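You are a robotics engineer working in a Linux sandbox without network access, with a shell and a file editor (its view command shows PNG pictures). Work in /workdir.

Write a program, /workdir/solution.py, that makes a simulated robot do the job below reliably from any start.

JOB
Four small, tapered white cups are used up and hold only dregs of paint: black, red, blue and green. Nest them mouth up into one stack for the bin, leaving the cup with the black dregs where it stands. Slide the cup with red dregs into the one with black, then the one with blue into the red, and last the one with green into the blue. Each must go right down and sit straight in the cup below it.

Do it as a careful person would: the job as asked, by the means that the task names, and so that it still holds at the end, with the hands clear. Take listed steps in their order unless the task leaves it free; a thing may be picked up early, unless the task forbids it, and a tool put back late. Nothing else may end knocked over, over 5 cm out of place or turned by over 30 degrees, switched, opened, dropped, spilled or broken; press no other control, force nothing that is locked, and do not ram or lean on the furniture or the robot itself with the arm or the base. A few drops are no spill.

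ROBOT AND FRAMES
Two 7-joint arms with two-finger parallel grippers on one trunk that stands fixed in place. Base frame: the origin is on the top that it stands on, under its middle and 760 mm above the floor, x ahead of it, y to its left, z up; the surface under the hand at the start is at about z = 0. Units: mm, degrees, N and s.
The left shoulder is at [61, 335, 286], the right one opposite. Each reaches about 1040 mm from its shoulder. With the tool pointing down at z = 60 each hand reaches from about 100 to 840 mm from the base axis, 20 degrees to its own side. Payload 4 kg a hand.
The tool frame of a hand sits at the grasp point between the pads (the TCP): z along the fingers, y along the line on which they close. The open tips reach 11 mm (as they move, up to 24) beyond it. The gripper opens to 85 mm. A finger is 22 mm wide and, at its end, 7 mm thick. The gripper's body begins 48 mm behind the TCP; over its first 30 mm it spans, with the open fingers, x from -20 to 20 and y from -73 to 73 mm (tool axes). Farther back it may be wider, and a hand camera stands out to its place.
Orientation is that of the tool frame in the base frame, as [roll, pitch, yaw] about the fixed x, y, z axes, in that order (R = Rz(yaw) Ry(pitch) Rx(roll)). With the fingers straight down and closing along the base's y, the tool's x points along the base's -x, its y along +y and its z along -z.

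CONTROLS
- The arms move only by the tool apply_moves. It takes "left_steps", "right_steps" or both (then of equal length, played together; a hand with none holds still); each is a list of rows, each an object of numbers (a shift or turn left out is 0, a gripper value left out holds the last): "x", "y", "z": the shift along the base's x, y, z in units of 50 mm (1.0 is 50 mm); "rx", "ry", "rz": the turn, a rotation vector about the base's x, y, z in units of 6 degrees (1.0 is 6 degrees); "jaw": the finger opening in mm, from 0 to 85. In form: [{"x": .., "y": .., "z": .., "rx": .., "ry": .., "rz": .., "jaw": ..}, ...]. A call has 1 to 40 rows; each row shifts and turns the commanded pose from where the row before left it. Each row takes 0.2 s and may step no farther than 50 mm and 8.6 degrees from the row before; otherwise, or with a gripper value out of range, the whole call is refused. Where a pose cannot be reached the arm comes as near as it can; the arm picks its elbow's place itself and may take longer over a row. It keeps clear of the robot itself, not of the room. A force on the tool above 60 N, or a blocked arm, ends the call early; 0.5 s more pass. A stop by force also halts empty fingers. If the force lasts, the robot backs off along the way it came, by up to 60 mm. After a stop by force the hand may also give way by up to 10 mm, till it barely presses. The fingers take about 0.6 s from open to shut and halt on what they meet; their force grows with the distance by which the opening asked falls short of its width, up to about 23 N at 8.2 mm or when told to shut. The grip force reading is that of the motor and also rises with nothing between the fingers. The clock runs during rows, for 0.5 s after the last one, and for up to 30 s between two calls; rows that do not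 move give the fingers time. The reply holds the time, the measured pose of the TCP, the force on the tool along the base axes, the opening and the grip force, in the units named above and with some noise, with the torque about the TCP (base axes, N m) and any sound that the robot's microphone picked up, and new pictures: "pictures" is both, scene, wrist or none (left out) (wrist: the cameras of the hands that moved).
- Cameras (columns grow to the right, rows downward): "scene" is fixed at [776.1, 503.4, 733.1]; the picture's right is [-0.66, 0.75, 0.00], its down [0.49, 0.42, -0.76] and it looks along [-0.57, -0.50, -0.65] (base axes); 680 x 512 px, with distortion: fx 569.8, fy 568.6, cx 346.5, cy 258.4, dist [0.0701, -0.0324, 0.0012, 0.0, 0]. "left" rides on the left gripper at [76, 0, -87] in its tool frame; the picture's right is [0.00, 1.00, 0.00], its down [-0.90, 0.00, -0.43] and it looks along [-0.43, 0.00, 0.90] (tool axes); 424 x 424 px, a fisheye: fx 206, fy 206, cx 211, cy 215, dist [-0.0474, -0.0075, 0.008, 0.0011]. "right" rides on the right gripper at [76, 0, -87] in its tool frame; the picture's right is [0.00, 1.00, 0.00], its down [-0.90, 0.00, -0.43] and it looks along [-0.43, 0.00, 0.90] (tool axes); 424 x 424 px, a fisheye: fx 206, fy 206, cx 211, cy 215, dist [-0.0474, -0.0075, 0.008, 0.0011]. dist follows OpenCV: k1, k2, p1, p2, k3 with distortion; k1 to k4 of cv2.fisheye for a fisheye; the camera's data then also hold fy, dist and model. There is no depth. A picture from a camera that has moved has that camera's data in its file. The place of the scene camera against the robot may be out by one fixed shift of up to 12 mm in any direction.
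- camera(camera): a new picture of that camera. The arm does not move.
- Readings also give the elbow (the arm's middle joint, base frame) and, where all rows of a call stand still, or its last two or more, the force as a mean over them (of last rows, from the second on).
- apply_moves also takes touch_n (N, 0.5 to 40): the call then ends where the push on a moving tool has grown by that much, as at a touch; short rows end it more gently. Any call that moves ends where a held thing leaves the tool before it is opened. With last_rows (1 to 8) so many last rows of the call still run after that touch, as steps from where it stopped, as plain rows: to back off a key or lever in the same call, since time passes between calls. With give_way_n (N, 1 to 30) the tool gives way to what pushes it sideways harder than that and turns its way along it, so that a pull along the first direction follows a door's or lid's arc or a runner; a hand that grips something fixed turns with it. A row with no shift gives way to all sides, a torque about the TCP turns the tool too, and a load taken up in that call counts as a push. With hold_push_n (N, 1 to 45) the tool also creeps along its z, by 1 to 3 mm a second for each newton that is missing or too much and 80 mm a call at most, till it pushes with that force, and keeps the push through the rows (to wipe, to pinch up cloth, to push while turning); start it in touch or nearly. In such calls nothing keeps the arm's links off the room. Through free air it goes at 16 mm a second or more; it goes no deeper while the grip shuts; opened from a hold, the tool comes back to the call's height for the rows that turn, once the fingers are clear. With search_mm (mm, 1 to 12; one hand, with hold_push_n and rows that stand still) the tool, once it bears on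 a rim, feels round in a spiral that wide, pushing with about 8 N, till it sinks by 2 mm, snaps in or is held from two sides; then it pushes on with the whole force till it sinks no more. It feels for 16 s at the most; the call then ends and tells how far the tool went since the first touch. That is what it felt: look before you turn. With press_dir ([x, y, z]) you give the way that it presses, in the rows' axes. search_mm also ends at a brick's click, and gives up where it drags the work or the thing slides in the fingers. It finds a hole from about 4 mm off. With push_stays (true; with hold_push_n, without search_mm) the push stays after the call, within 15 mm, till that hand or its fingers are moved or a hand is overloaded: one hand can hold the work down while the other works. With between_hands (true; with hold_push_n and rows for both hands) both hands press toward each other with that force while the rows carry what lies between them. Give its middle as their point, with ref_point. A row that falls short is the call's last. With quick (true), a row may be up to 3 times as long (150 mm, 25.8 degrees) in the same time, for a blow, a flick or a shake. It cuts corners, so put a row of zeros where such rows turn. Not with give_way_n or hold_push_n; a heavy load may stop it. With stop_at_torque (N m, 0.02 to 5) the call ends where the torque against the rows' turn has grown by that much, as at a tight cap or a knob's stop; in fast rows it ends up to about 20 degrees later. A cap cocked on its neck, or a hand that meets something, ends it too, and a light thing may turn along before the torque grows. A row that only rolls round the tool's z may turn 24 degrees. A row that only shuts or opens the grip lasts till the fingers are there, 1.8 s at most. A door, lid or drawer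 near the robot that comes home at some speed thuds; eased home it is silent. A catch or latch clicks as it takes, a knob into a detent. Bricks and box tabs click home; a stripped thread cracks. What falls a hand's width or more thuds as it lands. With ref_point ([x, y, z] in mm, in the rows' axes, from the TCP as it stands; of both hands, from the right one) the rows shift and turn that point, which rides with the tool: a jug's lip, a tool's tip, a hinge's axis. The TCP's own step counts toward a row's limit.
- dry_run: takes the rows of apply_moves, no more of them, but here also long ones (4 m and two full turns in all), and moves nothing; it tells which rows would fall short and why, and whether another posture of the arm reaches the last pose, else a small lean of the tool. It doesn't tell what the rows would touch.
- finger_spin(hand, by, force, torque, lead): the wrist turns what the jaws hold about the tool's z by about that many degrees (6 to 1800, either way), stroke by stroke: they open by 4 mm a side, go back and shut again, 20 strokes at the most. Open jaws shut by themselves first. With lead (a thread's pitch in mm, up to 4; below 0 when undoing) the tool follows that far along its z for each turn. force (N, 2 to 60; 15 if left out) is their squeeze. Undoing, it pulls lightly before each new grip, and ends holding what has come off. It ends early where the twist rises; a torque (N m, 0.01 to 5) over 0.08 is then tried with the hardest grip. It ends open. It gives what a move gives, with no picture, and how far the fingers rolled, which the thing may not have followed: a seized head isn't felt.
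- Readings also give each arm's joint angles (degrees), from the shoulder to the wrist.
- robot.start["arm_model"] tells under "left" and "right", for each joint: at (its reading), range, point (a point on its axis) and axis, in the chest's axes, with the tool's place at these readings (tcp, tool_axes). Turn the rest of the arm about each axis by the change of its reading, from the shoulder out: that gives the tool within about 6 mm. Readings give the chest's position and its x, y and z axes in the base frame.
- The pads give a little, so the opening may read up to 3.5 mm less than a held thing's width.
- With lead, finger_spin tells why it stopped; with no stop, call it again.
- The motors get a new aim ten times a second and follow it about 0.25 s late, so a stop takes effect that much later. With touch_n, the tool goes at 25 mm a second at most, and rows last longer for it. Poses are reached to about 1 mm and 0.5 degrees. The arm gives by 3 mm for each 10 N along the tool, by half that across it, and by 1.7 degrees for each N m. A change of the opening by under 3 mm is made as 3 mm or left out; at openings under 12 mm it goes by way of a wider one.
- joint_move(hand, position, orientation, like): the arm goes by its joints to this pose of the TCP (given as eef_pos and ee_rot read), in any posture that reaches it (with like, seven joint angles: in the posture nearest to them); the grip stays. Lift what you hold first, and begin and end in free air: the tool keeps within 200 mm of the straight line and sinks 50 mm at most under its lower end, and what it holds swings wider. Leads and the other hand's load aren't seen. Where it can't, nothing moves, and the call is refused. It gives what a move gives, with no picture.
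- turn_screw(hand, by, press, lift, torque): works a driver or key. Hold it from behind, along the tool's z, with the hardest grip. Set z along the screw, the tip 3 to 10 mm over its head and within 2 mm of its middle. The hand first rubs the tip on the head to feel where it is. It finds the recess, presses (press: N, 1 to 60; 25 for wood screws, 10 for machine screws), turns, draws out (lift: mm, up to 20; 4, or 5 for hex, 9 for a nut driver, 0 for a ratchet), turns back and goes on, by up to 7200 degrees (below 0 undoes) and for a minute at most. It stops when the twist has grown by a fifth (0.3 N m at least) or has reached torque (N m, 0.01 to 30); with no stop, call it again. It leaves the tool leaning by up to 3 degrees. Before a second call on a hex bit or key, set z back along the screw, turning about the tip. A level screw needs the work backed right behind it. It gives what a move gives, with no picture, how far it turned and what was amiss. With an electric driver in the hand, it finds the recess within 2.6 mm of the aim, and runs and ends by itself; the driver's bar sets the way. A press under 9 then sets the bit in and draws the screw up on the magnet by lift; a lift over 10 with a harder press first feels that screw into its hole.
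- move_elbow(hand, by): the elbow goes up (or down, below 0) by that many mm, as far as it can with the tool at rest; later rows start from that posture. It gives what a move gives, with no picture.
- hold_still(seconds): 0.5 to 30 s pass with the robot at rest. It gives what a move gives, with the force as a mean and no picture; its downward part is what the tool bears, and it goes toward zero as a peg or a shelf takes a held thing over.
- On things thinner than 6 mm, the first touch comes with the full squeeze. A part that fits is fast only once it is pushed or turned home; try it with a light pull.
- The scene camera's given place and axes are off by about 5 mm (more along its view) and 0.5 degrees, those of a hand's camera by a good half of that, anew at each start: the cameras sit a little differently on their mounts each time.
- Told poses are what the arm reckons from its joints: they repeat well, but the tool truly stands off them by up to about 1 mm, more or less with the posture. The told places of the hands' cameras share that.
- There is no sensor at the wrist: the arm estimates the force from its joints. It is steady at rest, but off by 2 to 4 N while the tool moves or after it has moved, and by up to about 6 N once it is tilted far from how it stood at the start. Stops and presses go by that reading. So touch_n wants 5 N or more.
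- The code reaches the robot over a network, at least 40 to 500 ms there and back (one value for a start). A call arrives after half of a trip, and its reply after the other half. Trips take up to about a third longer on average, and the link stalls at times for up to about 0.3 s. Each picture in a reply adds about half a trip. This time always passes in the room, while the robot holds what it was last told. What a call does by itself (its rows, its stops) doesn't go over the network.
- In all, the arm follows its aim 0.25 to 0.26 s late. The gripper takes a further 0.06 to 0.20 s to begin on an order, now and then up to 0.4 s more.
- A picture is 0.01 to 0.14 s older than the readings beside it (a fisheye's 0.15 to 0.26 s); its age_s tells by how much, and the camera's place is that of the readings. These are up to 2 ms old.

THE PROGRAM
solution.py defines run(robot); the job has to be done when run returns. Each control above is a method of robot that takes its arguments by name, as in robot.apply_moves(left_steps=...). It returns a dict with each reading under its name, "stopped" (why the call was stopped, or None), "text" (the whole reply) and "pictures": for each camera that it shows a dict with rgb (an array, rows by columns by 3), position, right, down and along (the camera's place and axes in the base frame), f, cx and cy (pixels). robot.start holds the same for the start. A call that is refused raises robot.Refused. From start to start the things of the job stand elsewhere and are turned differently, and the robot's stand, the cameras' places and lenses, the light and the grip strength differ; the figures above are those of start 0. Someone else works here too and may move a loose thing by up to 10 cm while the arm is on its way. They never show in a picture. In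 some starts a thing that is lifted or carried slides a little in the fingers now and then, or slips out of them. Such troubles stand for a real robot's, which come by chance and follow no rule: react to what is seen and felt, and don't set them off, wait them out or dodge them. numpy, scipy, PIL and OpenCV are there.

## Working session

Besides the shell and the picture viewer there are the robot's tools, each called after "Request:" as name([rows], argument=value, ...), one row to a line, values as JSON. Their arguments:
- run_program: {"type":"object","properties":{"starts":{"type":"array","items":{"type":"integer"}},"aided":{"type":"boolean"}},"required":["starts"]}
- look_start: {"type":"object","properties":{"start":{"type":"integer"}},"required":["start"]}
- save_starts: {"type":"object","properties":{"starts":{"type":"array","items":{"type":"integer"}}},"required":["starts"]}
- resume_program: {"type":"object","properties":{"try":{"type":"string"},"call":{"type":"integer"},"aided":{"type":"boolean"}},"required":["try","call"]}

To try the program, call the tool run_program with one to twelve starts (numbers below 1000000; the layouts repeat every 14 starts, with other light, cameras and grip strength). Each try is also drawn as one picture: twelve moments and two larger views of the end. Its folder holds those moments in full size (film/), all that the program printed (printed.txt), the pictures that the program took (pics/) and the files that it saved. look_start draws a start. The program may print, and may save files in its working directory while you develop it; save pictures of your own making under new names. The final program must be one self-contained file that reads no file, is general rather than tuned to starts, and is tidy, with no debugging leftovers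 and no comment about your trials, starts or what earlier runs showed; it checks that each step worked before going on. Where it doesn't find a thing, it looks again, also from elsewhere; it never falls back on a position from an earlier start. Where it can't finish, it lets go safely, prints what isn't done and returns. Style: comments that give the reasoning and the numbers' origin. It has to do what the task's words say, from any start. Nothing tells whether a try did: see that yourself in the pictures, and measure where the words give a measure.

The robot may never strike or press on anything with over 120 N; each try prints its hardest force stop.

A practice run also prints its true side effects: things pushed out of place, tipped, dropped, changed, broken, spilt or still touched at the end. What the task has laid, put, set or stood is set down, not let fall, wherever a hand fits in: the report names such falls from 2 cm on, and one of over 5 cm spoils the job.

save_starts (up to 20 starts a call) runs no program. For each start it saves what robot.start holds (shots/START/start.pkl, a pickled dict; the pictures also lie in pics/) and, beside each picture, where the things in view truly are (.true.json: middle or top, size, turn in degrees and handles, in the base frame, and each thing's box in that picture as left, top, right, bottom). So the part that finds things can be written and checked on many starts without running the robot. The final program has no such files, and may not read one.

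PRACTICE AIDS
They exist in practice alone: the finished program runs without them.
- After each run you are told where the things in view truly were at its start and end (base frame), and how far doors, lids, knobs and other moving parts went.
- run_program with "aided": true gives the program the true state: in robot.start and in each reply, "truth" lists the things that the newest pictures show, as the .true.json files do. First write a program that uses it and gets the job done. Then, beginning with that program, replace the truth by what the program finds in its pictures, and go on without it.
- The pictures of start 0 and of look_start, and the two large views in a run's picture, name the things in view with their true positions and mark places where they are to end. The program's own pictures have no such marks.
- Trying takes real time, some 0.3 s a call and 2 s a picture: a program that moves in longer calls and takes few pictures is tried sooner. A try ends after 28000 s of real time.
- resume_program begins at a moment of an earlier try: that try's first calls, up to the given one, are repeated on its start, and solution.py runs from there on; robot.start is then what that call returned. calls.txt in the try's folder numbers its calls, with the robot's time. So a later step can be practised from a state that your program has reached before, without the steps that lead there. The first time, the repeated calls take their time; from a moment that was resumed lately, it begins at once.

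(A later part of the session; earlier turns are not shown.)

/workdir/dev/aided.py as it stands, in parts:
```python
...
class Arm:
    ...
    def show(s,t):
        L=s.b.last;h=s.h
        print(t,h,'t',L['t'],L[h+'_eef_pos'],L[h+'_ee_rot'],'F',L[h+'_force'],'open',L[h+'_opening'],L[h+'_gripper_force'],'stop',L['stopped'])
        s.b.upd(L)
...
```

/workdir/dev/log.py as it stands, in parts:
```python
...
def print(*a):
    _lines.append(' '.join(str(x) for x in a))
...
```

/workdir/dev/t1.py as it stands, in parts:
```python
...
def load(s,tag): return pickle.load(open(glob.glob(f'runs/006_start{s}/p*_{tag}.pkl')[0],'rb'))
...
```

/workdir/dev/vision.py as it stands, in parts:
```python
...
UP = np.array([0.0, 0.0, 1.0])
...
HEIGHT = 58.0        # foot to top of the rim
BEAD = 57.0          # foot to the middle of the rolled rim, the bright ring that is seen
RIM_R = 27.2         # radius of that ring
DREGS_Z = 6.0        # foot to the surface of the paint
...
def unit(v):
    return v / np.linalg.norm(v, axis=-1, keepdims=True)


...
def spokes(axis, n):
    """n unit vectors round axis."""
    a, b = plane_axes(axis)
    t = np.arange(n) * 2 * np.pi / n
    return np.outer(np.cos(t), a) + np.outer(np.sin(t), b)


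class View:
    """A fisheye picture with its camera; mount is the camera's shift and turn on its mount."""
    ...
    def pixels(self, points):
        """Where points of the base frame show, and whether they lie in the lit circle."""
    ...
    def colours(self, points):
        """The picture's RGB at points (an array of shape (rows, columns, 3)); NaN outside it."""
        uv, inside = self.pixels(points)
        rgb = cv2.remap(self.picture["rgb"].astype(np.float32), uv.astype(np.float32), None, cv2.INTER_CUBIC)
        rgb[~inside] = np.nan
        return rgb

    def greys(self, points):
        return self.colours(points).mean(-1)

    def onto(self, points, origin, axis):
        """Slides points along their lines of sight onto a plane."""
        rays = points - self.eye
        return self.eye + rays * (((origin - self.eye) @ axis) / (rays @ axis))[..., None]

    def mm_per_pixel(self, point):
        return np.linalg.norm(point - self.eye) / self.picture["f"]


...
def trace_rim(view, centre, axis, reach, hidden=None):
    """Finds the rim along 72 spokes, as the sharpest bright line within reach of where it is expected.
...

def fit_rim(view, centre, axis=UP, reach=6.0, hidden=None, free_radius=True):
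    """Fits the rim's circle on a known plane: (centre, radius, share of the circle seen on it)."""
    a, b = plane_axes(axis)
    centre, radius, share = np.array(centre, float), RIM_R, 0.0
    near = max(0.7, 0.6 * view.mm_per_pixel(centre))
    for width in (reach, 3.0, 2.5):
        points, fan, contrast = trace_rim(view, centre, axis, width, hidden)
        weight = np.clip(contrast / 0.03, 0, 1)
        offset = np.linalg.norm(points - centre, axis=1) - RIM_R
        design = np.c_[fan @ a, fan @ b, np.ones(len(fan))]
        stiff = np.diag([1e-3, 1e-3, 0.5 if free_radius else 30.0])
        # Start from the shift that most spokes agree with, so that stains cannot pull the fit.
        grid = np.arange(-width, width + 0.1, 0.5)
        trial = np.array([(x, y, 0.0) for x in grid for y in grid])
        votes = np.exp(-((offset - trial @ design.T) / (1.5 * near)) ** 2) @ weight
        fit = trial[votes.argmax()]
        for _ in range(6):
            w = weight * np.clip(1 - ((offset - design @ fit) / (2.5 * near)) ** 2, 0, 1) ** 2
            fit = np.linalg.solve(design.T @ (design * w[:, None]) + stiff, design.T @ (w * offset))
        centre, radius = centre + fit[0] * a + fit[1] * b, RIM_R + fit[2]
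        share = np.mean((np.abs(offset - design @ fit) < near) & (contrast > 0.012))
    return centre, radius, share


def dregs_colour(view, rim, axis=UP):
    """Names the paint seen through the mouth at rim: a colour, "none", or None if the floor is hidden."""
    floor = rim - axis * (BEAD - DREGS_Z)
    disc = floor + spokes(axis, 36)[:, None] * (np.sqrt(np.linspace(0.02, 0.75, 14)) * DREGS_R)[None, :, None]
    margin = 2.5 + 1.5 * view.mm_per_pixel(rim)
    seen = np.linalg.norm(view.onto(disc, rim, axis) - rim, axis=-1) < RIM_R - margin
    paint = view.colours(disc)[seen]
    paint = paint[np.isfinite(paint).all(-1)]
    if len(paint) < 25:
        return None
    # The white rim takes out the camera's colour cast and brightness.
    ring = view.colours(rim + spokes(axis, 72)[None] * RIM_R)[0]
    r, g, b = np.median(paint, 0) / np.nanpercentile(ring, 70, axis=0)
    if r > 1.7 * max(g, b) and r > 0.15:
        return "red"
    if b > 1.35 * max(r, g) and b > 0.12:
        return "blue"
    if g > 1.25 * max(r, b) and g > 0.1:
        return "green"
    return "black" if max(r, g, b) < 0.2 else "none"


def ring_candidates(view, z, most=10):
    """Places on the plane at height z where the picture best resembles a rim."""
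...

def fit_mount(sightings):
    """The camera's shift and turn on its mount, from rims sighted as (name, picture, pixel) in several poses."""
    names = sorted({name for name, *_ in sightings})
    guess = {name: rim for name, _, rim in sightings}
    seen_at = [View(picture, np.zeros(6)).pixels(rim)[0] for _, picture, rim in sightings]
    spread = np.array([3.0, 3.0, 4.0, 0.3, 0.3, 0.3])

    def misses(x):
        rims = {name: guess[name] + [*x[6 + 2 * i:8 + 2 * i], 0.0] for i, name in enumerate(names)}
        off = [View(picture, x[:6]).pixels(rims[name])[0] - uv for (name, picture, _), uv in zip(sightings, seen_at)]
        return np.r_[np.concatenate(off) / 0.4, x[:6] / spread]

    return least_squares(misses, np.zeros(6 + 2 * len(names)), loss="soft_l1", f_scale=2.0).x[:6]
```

View /workdir/runs/010_start8/film.png

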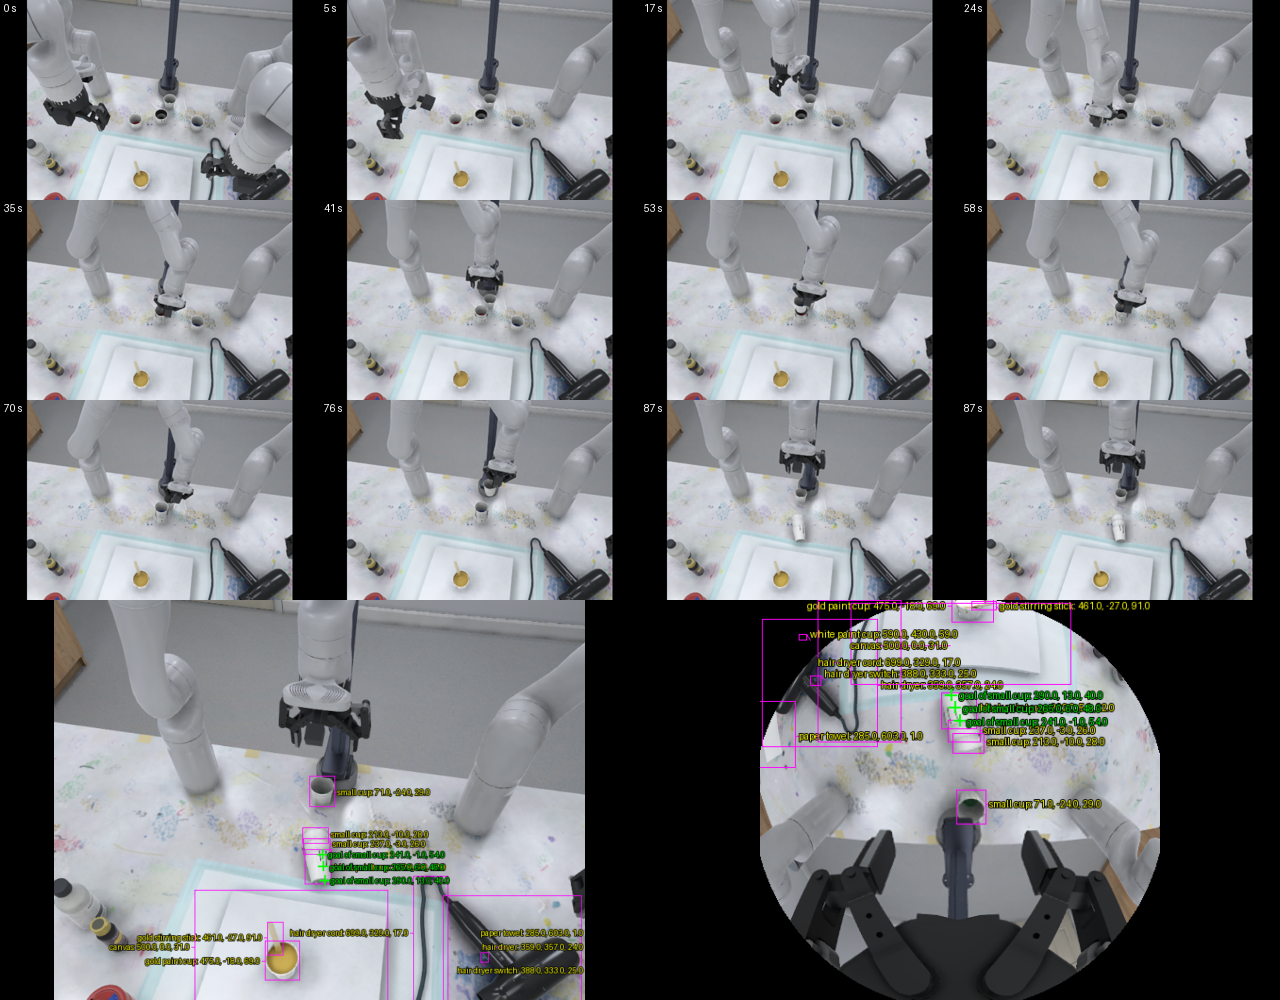

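```bash
cd /workdir && python3 -c "
import cv2
a=cv2.imread('runs/010_start5/film.png')[600:]
cv2.imwrite('dev/a.png',cv2.resize(a[60:330,100:1200],None,fx=1.4,fy=1.4,interpolation=cv2.INTER_CUBIC))"; grep -o '"name": "[^"]*"' shots/0/pics/*scene*.true.json | sort | uniq -c | head -30; grep -i -c goal shots/0/pics/*.true.json
```

```text
      1 "name": "black paint cup"
      1 "name": "canvas"
      1 "name": "flip-top cap"
      1 "name": "gold paint cup"
      1 "name": "gold paint flip lid"
      1 "name": "gold stirring stick"
      1 "name": "hair dryer switch"
      1 "name": "hair dryer"
      1 "name": "nozzle cap"
      1 "name": "screw cap"
      3 "name": "small cup"
      1 "name": "sponge"
      1 "name": "squeeze bottle"
      1 "name": "white paint cup"
shots/0/pics/000_left.true.json:0
shots/0/pics/000_right.true.json:0
shots/0/pics/000_scene.true.json:0
```

View /workdir/dev/a.png

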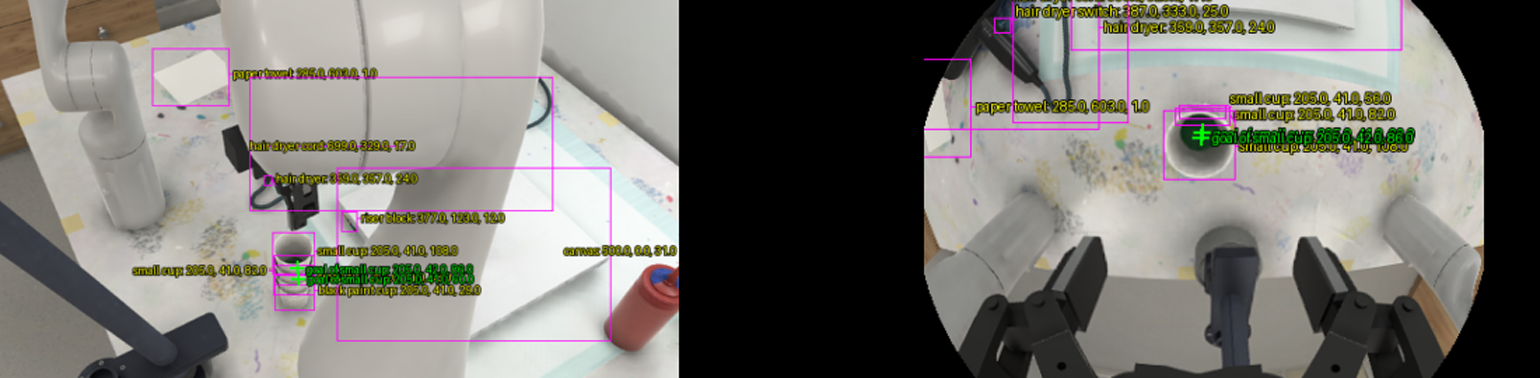

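```bash
cd /workdir && python3 - <<'E'
s=open('dev/vision.py').read()
a=s.index('def fit_rim'); b=s.index('def dregs_colour')
new='''def fit_rim(view, guess, reach=6.0, spread=(20.0, 20.0, 0.1), frame=np.eye(3), hidden=None):
    """Fits a level rim near guess: (its centre, the share of the circle that is seen there).

    spread tells how far off the guess may be (mm) along each column of frame. A rim that lies
    lower than guessed looks smaller and nearer to the camera's foot, which gives its height.
    """
    doubt = frame @ np.diag(np.power(spread, -2.0)) @ frame.T
    near = max(0.7, 0.6 * view.mm_per_pixel(guess))
    centre, share = np.array(guess, float), 0.0
    for width in (reach, 3.0, 2.5):
        points, fan, contrast = trace_rim(view, centre, UP, width, hidden)
        weight = np.clip(contrast / 0.03, 0, 1)
        offset = np.linalg.norm(points - centre, axis=1) - RIM_R
        design = np.c_[fan[:, :2], ((points - view.eye) * fan).sum(1) / (view.eye - centre)[2]]
        # Start from the shift that most spokes agree with, so that stains cannot pull the fit.
        grid = np.arange(-width, width + 0.1, 0.5)
        trial = np.array([(x, y, 0.0) for x in grid for y in grid])
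        step = trial[(np.exp(-((offset - trial @ design.T) / (1.5 * near)) ** 2) @ weight).argmax()]
        for _ in range(6):
            w = weight * np.clip(1 - ((offset - design @ step) / (2.5 * near)) ** 2, 0, 1) ** 2
            step = np.linalg.solve(design.T @ (design * w[:, None]) + doubt,
                                   design.T @ (w * offset) + doubt @ (guess - centre))
        centre = centre + step
        share = np.mean((np.abs(offset - design @ step) < near) & (contrast > 0.012))
    return centre, share


'''
open('dev/vision2.py','w').write(s[:a]+new+s[b:])
E
cat > dev/t2.py <<'E'
import sys,re,glob,pickle
sys.path.insert(0,'dev')
from vision2 import *
np.set_printoptions(suppress=True, precision=1, linewidth=200)
for run in sorted(glob.glob('runs/010_*')):
    L=open(run+'/log.txt').read().split('\n')
    mount=np.array([float(x) for x in L[[i for i,l in enumerate(L) if l.startswith('mount')][0]][7:-1].split()])
    for i,l in enumerate(L):
        if l.split(' ')[0] in('gripped','lifted','over'):
            n=int(L[i-1].split()[-1]); d=pickle.load(open(f'{run}/p{n:02d}_right.pkl','rb'))
            p=np.array(d['last']['right_eef_pos']); r=Rotation.from_euler('xyz',d['last']['right_ee_rot'],degrees=True).as_matrix()
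            cups=[np.array(t['centre'])+28*UP for t in d['truth'] if t['name']=='small cup']
            true=min(cups,key=lambda c:np.linalg.norm(c-p))
            v=View(d['pic'],mount)
            if l.startswith('gripped'):
                c,sh=fit_rim(v,np.r_[true[:2],57.0]); held=(c-p)@r; t0=true-c
                c2,sh2=fit_rim(v,c,spread=(20,20,20))
                print(run,'grip err',c-true,round(sh,2),'free',c2-true,round(sh2,2))
            else:
                g=p+r@held
                best=max((fit_rim(v,g-s*UP,reach=4,spread=(3,0.7,5),frame=r) for s in (0,5,10,15)),key=lambda f:f[1])
                best2=max((fit_rim(v,g-s*UP,reach=4,spread=(20,20,20),frame=r) for s in (0,5,10,15)),key=lambda f:f[1])
                print('   true slide',true-t0-g,'err',best[0]+t0-true,round(best[1],2),' free',best2[0]+t0-true,round(best2[1],2))
E
python3 dev/t2.py
```

```text
runs/010_start10 grip err [-0.6  0.6  0. ] 0.39 free [2.5 1.  4.6] 0.61
   true slide [-1.2  0.3 -5.6] err [ 3.5 -0.3  4.3] 0.72  free [ 4.  -0.2  4.9] 0.69
   true slide [ -1.4  -0.3 -10.1] err [ 1.8 -0.4  1. ] 0.6  free [ 1.9 -0.4  1. ] 0.58
runs/010_start10 grip err [-1.4  0.3  0. ] 0.6 free [-0.6  1.1  1.3] 0.64
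   true slide [-0.3  0.3 -0.1] err [0.9 0.2 0.1] 0.51  free [1.1 0.4 0.3] 0.5
   true slide [-0.5  0.7 -0.4] err [3.  0.5 3.1] 0.6  free [3.3 0.8 3.6] 0.58
runs/010_start10 grip err [-0.6 -2.2  0. ] 0.46 free [1.5 0.5 4.1] 0.56
   true slide [ 0.   0.1 -0.3] err [0.8 1.4 0.8] 0.49  free [1.5 2.4 2. ] 0.51
   true slide [ 0.3 -0.1 -0.1] err [0.7 2.4 2.5] 0.6  free [1.4 3.3 3.7] 0.62
runs/010_start5 grip err [-1.8  0.2  0. ] 0.38 free [1.1 3.7 5.6] 0.51
   true slide [-0.4 -0.4 -0.2] err [2.5 2.6 3.6] 0.5  free [3.4 3.7 5.4] 0.54
   true slide [0.2 0.1 0.7] err [2.6 1.3 3. ] 0.5  free [3.4 2.4 4.7] 0.56
runs/010_start5 grip err [-2.1  0.5  0. ] 0.47 free [-0.   3.   3.5] 0.51
   true slide [-0.6 -0.2  0.4] err [2.3 1.9 1.8] 0.54  free [2.9 2.7 3. ] 0.57
   true slide [ 0.  -0.2 -3.7] err [2.8 1.8 4.7] 0.53  free [3.6 2.8 6.4] 0.53
runs/010_start5 grip err [-1.5 -1.1  0. ] 0.42 free [0.4 2.7 5.2] 0.53
   true slide [-0.2 -0.1  0.3] err [1.  1.5 0.9] 0.44  free [2.1 3.5 4. ] 0.51
   true slide [-0.4 -0.1  0.6] err [1.6 2.2 2.5] 0.5  free [2.1 3.2 3.6] 0.54
runs/010_start8 grip err [1.9 0.5 0. ] 0.46 free [3.2 1.8 3. ] 0.51
   true slide [0.5 0.3 0.1] err [-0.5  0.1 -0.5] 0.47  free [1.  1.5 3.2] 0.53
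   true slide [ 0.3  0.2 -0.5] err [1.6 0.  1.8] 0.53  free [1.8 0.2 2.1] 0.56
runs/010_start8 grip err [1.9 0.1 0. ] 0.47 free [2.4 0.8 1.2] 0.5
   true slide [0.3 0.4 0.4] err [-1.1 -0.5 -1.3] 0.54  free [-1.  -0.2 -1. ] 0.54
   true slide [0.7 0.6 0.3] err [0.9 0.4 2.5] 0.49  free [1.1 0.6 3. ] 0.51
runs/010_start8 grip err [ 2.6 -1.7  0. ] 0.36 free [ 3.1 -1.3  0.7] 0.4
   true slide [-0.6 -0.2 -3.5] err [-0.1  0.5 -0.2] 0.6  free [0.2 0.8 0.2] 0.62
   true slide [ 0.5 -1.6 -9.3] err [-1.2  2.1  1.4] 0.61  free [-1.   2.2  1.6] 0.58
```

```bash
cd /workdir && cat > dev/t3.py <<'E'
import sys,re,glob,pickle
sys.path.insert(0,'dev')
from vision2 import *
np.set_printoptions(suppress=True, precision=1, linewidth=200)
ims=[]
for run in sorted(glob.glob('runs/010_*')):
    L=open(run+'/log.txt').read().split('\n')
    mount=np.array([float(x) for x in L[[i for i,l in enumerate(L) if l.startswith('mount')][0]][7:-1].split()])
    k=0
    for i,l in enumerate(L):
        if l.split(' ')[0] in('gripped','lifted','over'):
            n=int(L[i-1].split()[-1]); d=pickle.load(open(f'{run}/p{n:02d}_right.pkl','rb'))
            p=np.array(d['last']['right_eef_pos']); r=Rotation.from_euler('xyz',d['last']['right_ee_rot'],degrees=True).as_matrix()
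            cups=[np.array(t['centre'])+28*UP for t in d['truth'] if t['name']=='small cup']
            true=min(cups,key=lambda c:np.linalg.norm(c-p))
            v=View(d['pic'],mount)
            print(run,l[:6],(true-p)@r)
            if k<3:
                g=np.arange(-36,36,0.18)
                pl=true+np.stack([*np.meshgrid(-g,-g,indexing='ij'),np.zeros((len(g),)*2)],-1)
                im=np.nan_to_num(v.colours(pl)).clip(0,255).astype(np.uint8)[:,:,::-1].copy()
                for s in spokes(UP,36): cv2.circle(im,(int(200-s[1]*RIM_R/.18),int(200-s[0]*RIM_R/.18)),1,(0,0,255),-1)
                ims.append(im)
            k+=1
cv2.imwrite('dev/a.png',np.vstack([np.hstack(ims[i:i+3]) for i in (0,3,6)]))
E
python3 dev/t3.py
```

```text
runs/010_start10 grippe [ 1.1 23.2 14.2]
runs/010_start10 lifted [-0.1 23.  19.8]
runs/010_start10 over [ [ 0.2 23.  24.3]
runs/010_start10 grippe [ 0.3 23.6 13.9]
runs/010_start10 lifted [-0.  23.3 14. ]
runs/010_start10 over [ [-0.2 22.9 14.2]
runs/010_start10 grippe [ 0.6 23.1 13.6]
runs/010_start10 lifted [ 0.6 22.9 13.9]
runs/010_start10 over [ [ 0.9 23.2 13.7]
runs/010_start5 grippe [-0.  23.5 13.8]
runs/010_start5 lifted [-0.5 23.9 14. ]
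runs/010_start5 over [ [ 0.2 23.5 13.1]
runs/010_start5 grippe [ 0.3 23.6 13.2]
runs/010_start5 lifted [-0.3 23.8 12.8]
runs/010_start5 over [ [ 0.3 23.3 16.8]
runs/010_start5 grippe [ 1.  23.  14.1]
runs/010_start5 lifted [ 0.8 23.1 13.8]
runs/010_start5 over [ [ 0.6 23.1 13.4]
runs/010_start8 grippe [-0.4 23.8 14.2]
runs/010_start8 lifted [ 0.  23.5 14. ]
runs/010_start8 over [ [-0.2 23.6 14.6]
runs/010_start8 grippe [-0.3 23.5 13.9]
runs/010_start8 lifted [ 0.  23.1 13.5]
runs/010_start8 over [ [ 0.4 22.9 13.6]
runs/010_start8 grippe [ 0.1 22.5 14.4]
runs/010_start8 lifted [-0.5 22.2 17.9]
runs/010_start8 over [ [ 0.6 22.9 23.8]
```

View /workdir/dev/a.png

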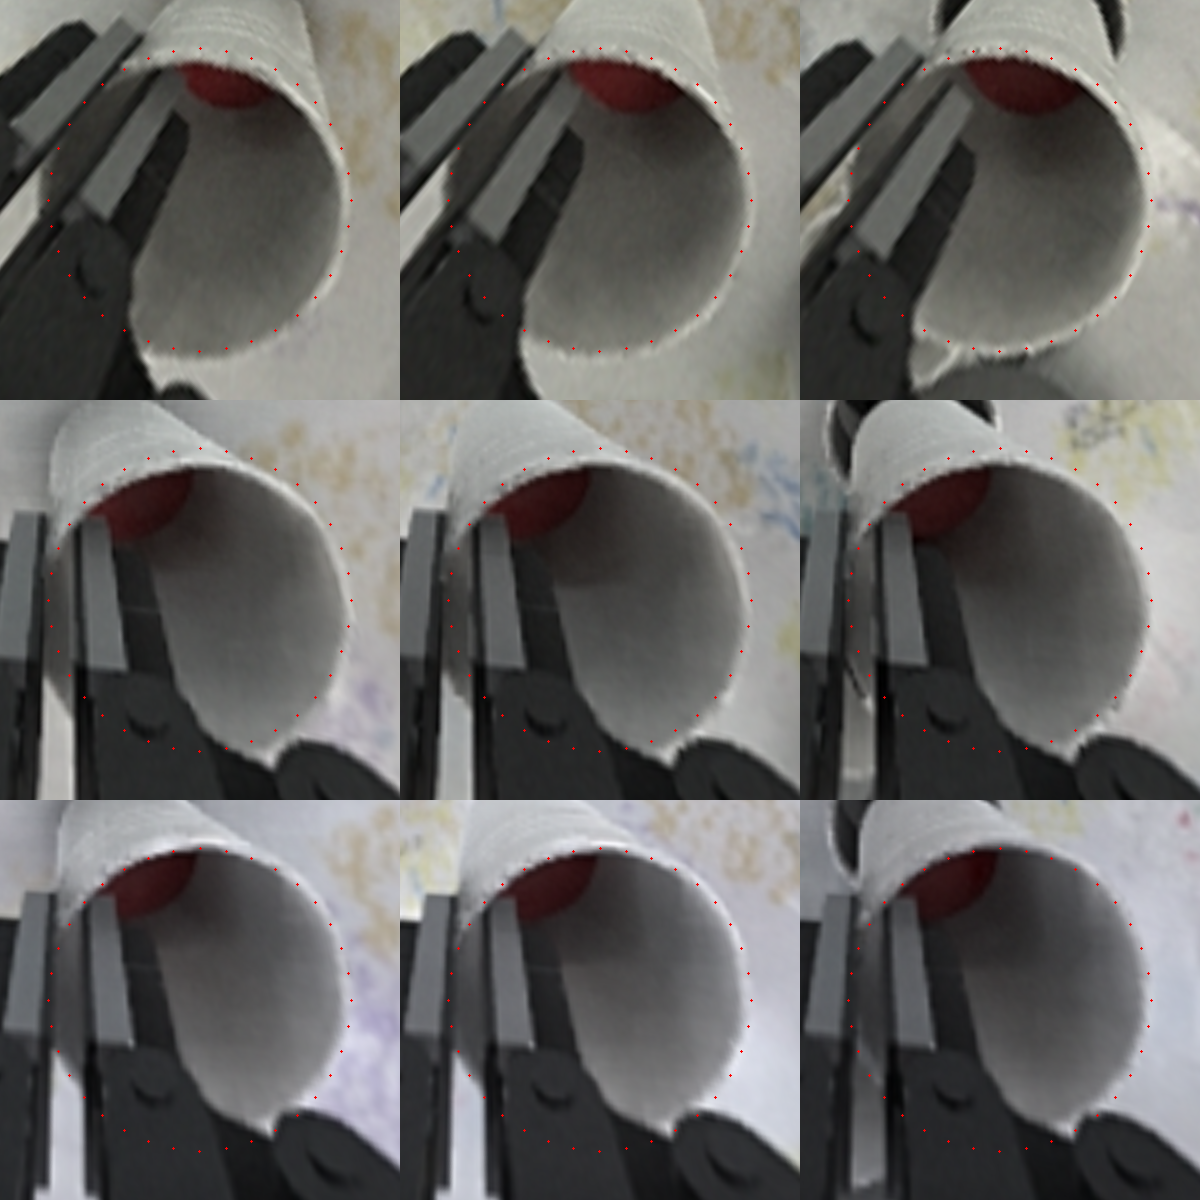

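```bash
cd /workdir && python3 - <<'E'
s=open('dev/vision.py').read()
a=s.index('def fit_mount')
new='''def dregs_lean(view, rim):
    """How far a cup seen from straight above leans (degrees): its paint then lies off the rim's middle."""
    floor = rim - UP * (BEAD - DREGS_Z)
    steps = np.arange(-26.0, 26.1, 0.5)
    grid = np.stack([*np.meshgrid(steps, steps), np.zeros((len(steps),) * 2)], -1)
    grey, off = view.greys(floor + grid), np.linalg.norm(grid, axis=-1)
    paint, wall = np.nanmedian(grey[off < 10]), np.nanmedian(grey[(off > 22) & (off < 26)])
    middle = grid[(grey < (paint + wall) / 2) & (off < 26)].mean(0)
    return np.degrees(np.arctan2(np.linalg.norm(middle), BEAD - DREGS_Z))


def fit_mount(sightings):
    """The camera's shift and turn on its mount, from rims sighted in several poses.

    A sighting is (name, view, rim as it appears there, rim as it is known to be or None).
    Sightings of one name show one rim, whose place on the table is solved for as well.
    """
    guess = {name: rim for name, _, rim, known in sightings if known is None}
    # The mounts are told to be off by about 3 mm, more along the view, and 0.3 degrees.
    spread = np.array([3.0, 3.0, 4.0, 0.3, 0.3, 0.3])

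    def misses(x):
        rims = {name: guess[name] + [*x[6 + 2 * i:8 + 2 * i], 0.0] for i, name in enumerate(guess)}
        off = [View(view.picture, x[:6]).pixels(rims.get(name, known))[0] - view.pixels(rim)[0]
               for name, view, rim, known in sightings]
        return np.r_[np.concatenate(off) / 0.5, x[:6] / spread]  # a rim's middle is good to half a pixel

    return least_squares(misses, np.zeros(6 + 2 * len(guess)), loss="soft_l1", f_scale=2.0).x[:6]
'''
open('dev/vision.py','w').write(s[:a]+new)
E
cat > dev/ctl.py <<'E'


ORDER = ("black", "red", "blue", "green")
PITCH = 25.5         # rim to rim of two cups that are nested right down
SEATED = (18.0, 31.5)
LEAN = 7.0
PINCH_R = 23.3
PINCH_DEPTH = 17.0
TIP = 24.0
JAW_READY = 22.0
SHOULDER = {"left": np.array([61.0, 335.0, 286.0]), "right": np.array([61.0, -335.0, 286.0])}
CAMERA_AHEAD = 76.0
HEADINGS = range(-90, 91, 10)
LOOKOUTS = ((150, 0), (150, -150), (260, -150), (260, 0), (260, 150), (150, 150))
PLATE = np.array([[-121.0, -29.0, -100.0], [73.0, 29.0, 100.0]])
HAND = np.array([(0, s * y, z, r) for s in (-1, 1) for y, z, r in
                 ((13, 14, 12), (18, -3, 14), (27, -22, 20), (37, -42, 21), (46, -61, 21))]
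                + [(0, 0, -88, 45), (76, 0, -87, 28), (-50, 0, -105, 32), (0, 0, -150, 48), (60, 0, -165, 45),
                   (0, 0, -220, 48)], float)


class Trouble(Exception):
    pass


def turn(axis, degrees):
    return Rotation.from_rotvec(np.asarray(axis, float) * degrees, degrees=True).as_matrix()


def facing(heading):
    return turn(UP, heading) @ np.diag([1.0, -1.0, -1.0])


def heading_of(rot):
    return np.degrees(np.arctan2(rot[1, 0], rot[0, 0]))


def level(v):
    return v * [1.0, 1.0, 0.0]


def apart(a, b):
    return np.linalg.norm(level(a - b), axis=-1)


def pinch_pose(rim, heading, wall):
    out = wall * facing(heading)[:, 1]
    rot = turn(np.cross(UP, out), LEAN) @ facing(heading)
    return rim + (HEIGHT - BEAD) * UP + PINCH_R * out + (PINCH_DEPTH - TIP) * rot[:, 2], rot


def overhead_pose(rim, heading):
    rot = facing(heading)
    return rim + 70.0 * UP - CAMERA_AHEAD * rot[:, 0], rot


def pillar_gap(points, foot, radius, top):
    side, over = apart(points, foot) - radius, points[:, 2] - top
    return np.hypot(np.maximum(side, 0), np.maximum(over, 0)) + np.minimum(np.maximum(side, over), 0)


def clearance(pos, rot, rims):
    c = pos + HAND[:, :3] @ rot.T
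    gaps = [np.linalg.norm(c - np.clip(c, *PLATE), axis=1), pillar_gap(c, 0, 48, 45), c[:, 2] + 10,
            np.hypot(c[:, 0] + 5 + 0.25 * (c[:, 2] - 100), c[:, 1]) - 22]
    gaps += [pillar_gap(c, shoulder, 55, 340) for shoulder in SHOULDER.values()]
    gaps += [pillar_gap(c, rim, RIM_R + 1, rim[2] + 1) for rim in rims]
    return (np.min(gaps, 0) - HAND[:, 3]).min()


def in_reach(side, pos, rot):
    wrist = pos - 310.0 * rot[:, 2] - SHOULDER[side]
    twist = (heading_of(rot) - np.degrees(np.arctan2(wrist[1], wrist[0])) + 180) % 360 - 180
    return 262 < np.linalg.norm(wrist) < 705 and abs(twist) < 140


def best_pose(side, poses, rims):
    """The pose that this arm reaches with the most room, as (merit, position, rotation)."""
    def merit(pos, rot):
        if not in_reach(side, pos, rot):
            return -np.inf
        return min(clearance(pos, rot, rims), 25.0) - 0.05 * abs(heading_of(rot))
    return max(((merit(*pose), *pose) for pose in poses), key=lambda rated: rated[0])


class Arm:
    def __init__(self, robot, side):
        self.robot, self.side, self.reply = robot, side, robot.start
        self.mount, self.sightings = np.zeros(6), []
        self.pos, self.rot = self.measured()

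    def reading(self, name):
        return self.reply[f"{self.side}_{name}"]

    def measured(self):
        return (np.array(self.reading("eef_pos"), float),
                Rotation.from_euler("xyz", self.reading("ee_rot"), degrees=True).as_matrix())

    def play(self, rows, **options):
        self.reply = self.robot.apply_moves(**{f"{self.side}_steps": rows}, **options)
        if self.reply["stopped"]:
            self.pos, self.rot = self.measured()
        return self.reply["stopped"]

    def move(self, pos, rot=None, speed=150.0, jaw=None, **options):
        pos, rot = np.array(pos, float), self.rot if rot is None else rot
        # The turn goes round the vertical the way that keeps the heading off 180 degrees.
        swing = heading_of(rot) - heading_of(self.rot)
        if abs(swing) > 120 and abs(heading_of(self.rot)) < 100:
            stopped = self.move((self.pos + pos) / 2, turn(UP, swing / 2) @ self.rot, speed, jaw, **options)
            if stopped:
                return stopped
        shift, spin = pos - self.pos, Rotation.from_matrix(rot @ self.rot.T).as_rotvec(degrees=True)
        count = int(max(np.ceil(np.linalg.norm(shift) / (0.2 * speed)), np.ceil(np.linalg.norm(spin) / 8.0), 1))
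        row = dict(zip(("x", "y", "z", "rx", "ry", "rz"), map(float, np.r_[shift / 50, spin / 6] / count)))
        if jaw is not None:
            row["jaw"] = jaw
        self.pos, self.rot = pos, rot
        rows = [row] * count + [{}]
        for first in range(0, len(rows), 40):
            if self.play(rows[first:first + 40], **options):
                break
        return self.reply["stopped"]

    def go(self, pos, rot=None, **options):
        """A move through free air: it has to arrive."""
        stopped = self.move(pos, rot, **options)
        if stopped and "left the tool" in stopped and not self.holding():
            stopped = self.move(pos, rot, **options)
        if stopped or np.linalg.norm(self.measured()[0] - pos) > 5:
            self.pos, self.rot = self.measured()
            raise Trouble(f"the {self.side} arm did not get through")

    def rise(self, z, **options):
        if self.pos[2] < z:
            self.go([*self.pos[:2], z], **options)

    def jaws(self, opening):
        self.play([{"jaw": opening}, {}])

    def holding(self):
        return 3.0 < self.reading("opening") < 10.0

    def look(self):
        return View(self.robot.camera(camera=self.side)["pictures"][self.side], self.mount)

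    def calibrate(self, sightings):
        self.sightings += sightings
        self.mount = fit_mount(self.sightings)


class Hold:
    """A cup pinched by its wall."""

    def __init__(self, arm, colour, wall):
        self.arm, self.colour, self.wall, self.slide = arm, colour, wall, 0.0
        pos, rot = pinch_pose(np.zeros(3), 0, wall)
        self.place = -pos @ rot
        view = arm.look()
        seen, _, share = fit_rim(view, self.rim())
        if share < 0.25:
            raise Trouble(f"the {colour} cup is not in the fingers as it should be")
        arm.calibrate([(None, view, seen, self.rim())])
        pos, rot = arm.measured()
        self.seen = (fit_rim(View(view.picture, arm.mount), self.rim())[0] - pos) @ rot

    def rim(self):
        pos, rot = self.arm.measured()
        return pos + rot @ (self.place + [0.0, 0.0, self.slide])

    def check(self):
        if not self.arm.holding():
            raise Trouble(f"the {self.colour} cup slipped out")
        view = self.arm.look()
        pos, rot = self.arm.measured()
        first = pos + rot @ self.seen
        fits = [fit_rim(view, first + slide * rot[:, 2], reach=4.0) for slide in (0.0, 5.0, 10.0, 15.0)]
        seen, _, share = max(fits, key=lambda fit: fit[2])
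        ways = np.c_[rot[:, 2], unit(view.eye - seen)]
        along = np.linalg.lstsq(ways, seen - first, rcond=None)[0]
        self.slide = along[0]
        self.miss, self.share = np.linalg.norm(first + ways @ along - seen), share
        if share < 0.25 or self.miss > 4.0:
            raise Trouble(f"the {self.colour} cup has turned in the fingers")
        return view

    def hides(self, view):
        rim = self.rim()
        slices = [(rim - d * UP, RIM_R + 3 - 0.15 * d) for d in np.linspace(0, BEAD, 8)]
        return lambda points: np.any([apart(view.onto(points, at, UP), at) < r for at, r in slices], 0)


class Job:
    def __init__(self, robot):
        self.robot = robot
        self.arms = {side: Arm(robot, side) for side in SHOULDER}
        self.arm = self.arms["right"]
        self.hold = None
        self.rims = {}
        self.stack = ["black"]
        self.top_z = BEAD

    def wanted(self):
        return ORDER[len(self.stack) - 1:]

    def sight(self, view):
        found = {}
        for z in {BEAD, self.top_z}:
            for guess in ring_candidates(view, z):
                rim, radius, share = fit_rim(view, guess, reach=4.0)
                colour = dregs_colour(view, rim)
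                if share > 0.55 and colour in self.wanted() and z == (self.top_z if colour in self.stack else BEAD):
                    found.setdefault(colour, rim)
        return found

    def park(self, arm):
        arm.rise(200.0)
        arm.go([420.0, np.sign(SHOULDER[arm.side][1]) * 400.0, 340.0])

    def take_up(self, side):
        self.park(self.arms["left" if side == "right" else "right"])
        arm = self.arm = self.arms[side]
        if abs(heading_of(arm.rot)) > 135:
            way = -np.sign(arm.reading("joint angles")[6] * self.robot.start["arm_model"][side]["axis"][6][2])
            arm.go([420, arm.pos[1], 340], facing(180 + way * 90))
        if arm.sightings:
            arm.go([200, 0, 310], facing(0))
            return
        sightings = []
        for pos, heading in (([150, 0, 310], 0), ([170, 60, 210 + self.top_z - BEAD], -60),
                             ([170, -60, 210 + self.top_z - BEAD], 60)):
            arm.go(pos, facing(heading), jaw=85)
            view = arm.look()
            sightings += [(colour, view, rim, None) for colour, rim in self.sight(view).items()]
        last = {colour: rim for colour, _, rim, _ in sightings}
        sightings = [s for s in sightings if apart(s[2], last[s[0]]) < 18]
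        if sightings:
            arm.calibrate(sightings)
        for colour, view, rim, _ in sightings:
            self.rims[colour] = fit_rim(View(view.picture, arm.mount), rim, reach=9)[0]

    def survey(self):
        arm, found = self.arm, {}
        arm.rise(self.top_z + 90)
        for x, y in LOOKOUTS:
            arm.go([x, y, 310], facing(0), jaw=85)
            found.update(self.sight(arm.look()))
            if all(colour in found for colour in self.wanted()):
                break
        self.rims = found

    def plan(self, colour):
        top = self.rims[self.stack[-1]]
        others = [rim for name, rim in self.rims.items() if name != colour]

        def merit(side, wall):
            pick = best_pose(side, [pinch_pose(self.rims[colour], h, wall) for h in HEADINGS], others)
            put = best_pose(side, [pinch_pose(top + PITCH * UP, h, wall) for h in HEADINGS], [])
            return min(pick[0], put[0]) + 8.0 * (side == self.arm.side), side, wall, heading_of(pick[2])
        score, side, wall, heading = max(merit(side, wall) for side in SHOULDER for wall in (-1, 1))
        if score < 0:
            raise Trouble(f"neither hand has room to take the {colour} cup")
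        return side, wall, heading

    def pinch(self, colour):
        side, wall, heading = self.plan(colour)
        if side != self.arm.side:
            self.take_up(side)
        arm, rim = self.arm, self.rims[colour]
        pos, rot = pinch_pose(rim, heading, wall)
        arm.rise(self.top_z + 50)
        arm.go([*pos[:2], max(self.top_z + 50, 135)], rot, jaw=JAW_READY)
        for _ in range(3):
            arm.go(pos - 33 * rot[:, 2])
            view = arm.look()
            seen, _, share = fit_rim(view, rim, reach=8)
            if share < 0.45 or dregs_colour(view, seen) not in (colour, None):
                raise Trouble(f"the {colour} cup is no longer where it was")
            rim, moved = seen, apart(seen, rim)
            pos, rot = pinch_pose(rim, heading, wall)
            if moved < 3.0:
                break
        self.rims[colour] = rim
        arm.go(pos - 33 * rot[:, 2])
        if arm.move(pos, touch_n=7) and np.linalg.norm(arm.pos - pos) > 3:
            raise Trouble(f"a finger met something above the {colour} cup")
        arm.jaws(0)
        if not arm.holding():
            raise Trouble(f"the fingers missed the {colour} cup")
        self.hold = Hold(arm, colour, wall)

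    def carry(self):
        arm, hold = self.arm, self.hold
        rim, top = hold.rim(), self.rims[self.stack[-1]]
        from_plate = level(rim - np.clip(rim, *PLATE))
        if np.linalg.norm(from_plate) < 40:
            arm.go(arm.pos + 6 * UP, speed=50)
            arm.go(arm.pos + 40 * unit(from_plate) - from_plate, speed=50)
        over = top + (HEIGHT + PINCH_DEPTH + 4) * UP
        _, pos, rot = best_pose(arm.side, [pinch_pose(over, h, hold.wall) for h in HEADINGS], [])
        arm.rise(pos[2], speed=100)
        hold.check()
        arm.go(pos, rot, speed=100)

    def seat(self):
        arm, hold, below = self.arm, self.hold, self.stack[-1]
        for _ in range(3):
            view = hold.check()
            top, _, share = fit_rim(view, self.rims[below], hidden=hold.hides(view), free_radius=False)
            if share < 0.25:
                raise Trouble("the stack is no longer where it was")
            self.rims[below] = top
            off = level(top - hold.rim())
            arm.go(arm.pos + off, speed=50)
            if np.linalg.norm(off) < 3.0:
                break
        arm.move(arm.pos - (hold.rim()[2] - top[2] - SEATED[0]) * UP, speed=20, touch_n=6)
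        hold.check()
        if not SEATED[0] < hold.rim()[2] - top[2] < SEATED[1]:
            raise Trouble(f"the {hold.colour} cup did not go right down")
        arm.move(arm.pos - 4.5 * UP, speed=10)
        self.rims[hold.colour] = hold.rim()
        arm.move(arm.pos + 3 * UP, speed=10)
        self.let_go()
        self.stack.append(hold.colour)
        del self.rims[below]
        self.top_z = self.rims[hold.colour][2]

    def let_go(self):
        arm, self.hold = self.arm, None
        arm.jaws(JAW_READY)
        arm.go(arm.pos - 40 * arm.rot[:, 2], speed=60)

    def inspect(self):
        arm, colour = self.arm, self.stack[-1]
        _, pos, rot = best_pose(arm.side, [overhead_pose(self.rims[colour], h) for h in HEADINGS], [])
        arm.rise(pos[2])
        arm.go(pos, rot)
        view = arm.look()
        rim, radius, share = fit_rim(view, self.rims[colour])
        if share < 0.7 or dregs_colour(view, rim) != colour or dregs_lean(view, rim) > 5:
            raise Trouble(f"the {colour} cup does not sit straight")
        self.rims[colour] = rim


def run(robot):
    job = Job(robot)
    job.take_up("right")
    for _ in range(10):
        if len(job.stack) == len(ORDER):
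            break
        try:
            colour = ORDER[len(job.stack)]
            if colour not in job.rims or job.stack[-1] not in job.rims:
                raise Trouble("a cup is missing")
            job.pinch(colour)
            job.carry()
            job.seat()
            job.inspect()
        except Trouble as trouble:
            print("TROUBLE", trouble)
            robot.camera(camera=job.arm.side)
            if job.arm.holding():
                return
            job.hold = None
            job.survey()
            robot.camera(camera="scene")
            if len(job.rims) < len(job.wanted()):
                return
    job.arm.go(job.arm.pos + [60, 0, 60])
E
cat > dev/log.py <<'E'


# ---- development logging ----
import pickle as _pk, sys as _sys, traceback as _tb
_run = run
_lines = []
_depth = [0]
def print(*a):
    _lines.append(' '.join(str(x) for x in a))
def _f(x):
    if isinstance(x, np.ndarray): return str(x.round(1))
    if isinstance(x, (float, np.floating)): return '%.2f' % x
    if isinstance(x, (tuple, list)): return '(' + ' '.join(_f(v) for v in x) + ')'
    if isinstance(x, dict): return '{' + ' '.join('%s %s' % (k, _f(v)) for k, v in x.items()) + '}'
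    return str(x)[:40]
def _spy(owner, name, show, callers=None):
    f = owner[name] if isinstance(owner, dict) else getattr(owner, name, None)
    if f is None: return
    def g(*a, **k):
        who = _sys._getframe(1).f_code.co_name
        r = None
        try:
            r = f(*a, **k)
            return r
        finally:
            if callers is None or who in callers:
                try: _lines.append('%s.%s %s' % (who, name, _f(show(a, r))))
                except Exception as e: _lines.append('%s.%s ?' % (who, name))
    if isinstance(owner, dict): owner[name] = g
    else: setattr(owner, name, g)
_spy(globals(), 'fit_rim', lambda a, r: r, ('pinch', 'seat', 'inspect', 'aim', 'hover'))
_spy(globals(), 'dregs_lean', lambda a, r: r)
_spy(Arm, 'calibrate', lambda a, r: a[0].mount)
_spy(Hold, 'check', lambda a, r: dict(slide=a[0].slide, miss=a[0].miss, share=a[0].share, rim=a[0].rim(), F=a[0].arm.reading('force'), op=a[0].arm.reading('opening')))
_spy(Job, 'plan', lambda a, r: (a[1], r))
_spy(Job, 'survey', lambda a, r: a[0].rims)
_spy(Job, 'take_up', lambda a, r: a[0].rims)
_spy(Job, 'seat', lambda a, r: a[0].top_z)
class _Spy:
    def __init__(s, r):
        s._r, s.start, s.Refused, s.n, s.k, s.last, s.prev = r, r.start, r.Refused, 0, 0, r.start, None
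    def _note(s, r):
        s.k += 1
        if r.get('truth'):
            c = [(tuple(int(v) for v in t['centre']), t['tilt']) for t in r['truth'] if t['name'] in ('small cup', 'black paint cup')]
            if c != s.prev:
                same = s.prev is not None and len(c) == len(s.prev)
                _lines.append('      #%d t%.1f T %s' % (s.k, r['t'], ' '.join('.' if same and x == s.prev[i] else '%d,%d,%d/%d' % (*x[0], x[1]) for i, x in enumerate(c))))
            s.prev = c
        if r.get('stopped'): _lines.append('      #%d STOP %s' % (s.k, r['stopped'][11:80]))
        snd = [l for l in r['text'].split('\n') if 'sound' in l.lower()]
        if snd: _lines.append('      #%d SOUND %s' % (s.k, snd))
    def camera(s, camera):
        r = s._r.camera(camera=camera); s.n += 1; s._note(r)
        _pk.dump(dict(pic=r['pictures'][camera], truth=r.get('truth'), hand=camera, call=s.k, last={k: v for k, v in s.last.items() if k not in ('pictures', 'truth')}), open('p%02d_%s.pkl' % (s.n, camera), 'wb'))
        _lines.append('      #%d pic %d' % (s.k, s.n))
        return r
    def __getattr__(s, name):
        f = getattr(s._r, name)
        def g(**kw):
            r = f(**kw); s._note(r)
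            if name != 'dry_run': s.last = r
            return r
        return g
def run(robot):
    np.set_printoptions(suppress=True, precision=1, linewidth=200)
    try:
        _run(_Spy(robot))
    except Exception:
        _lines.append('EXC ' + _tb.format_exc())
    finally:
        open('log.txt', 'w').write('\n'.join(_lines) + '\n')
E
cat dev/vision.py dev/ctl.py dev/log.py > solution.py && python3 -c "import solution"
```

```text
(no output)
```

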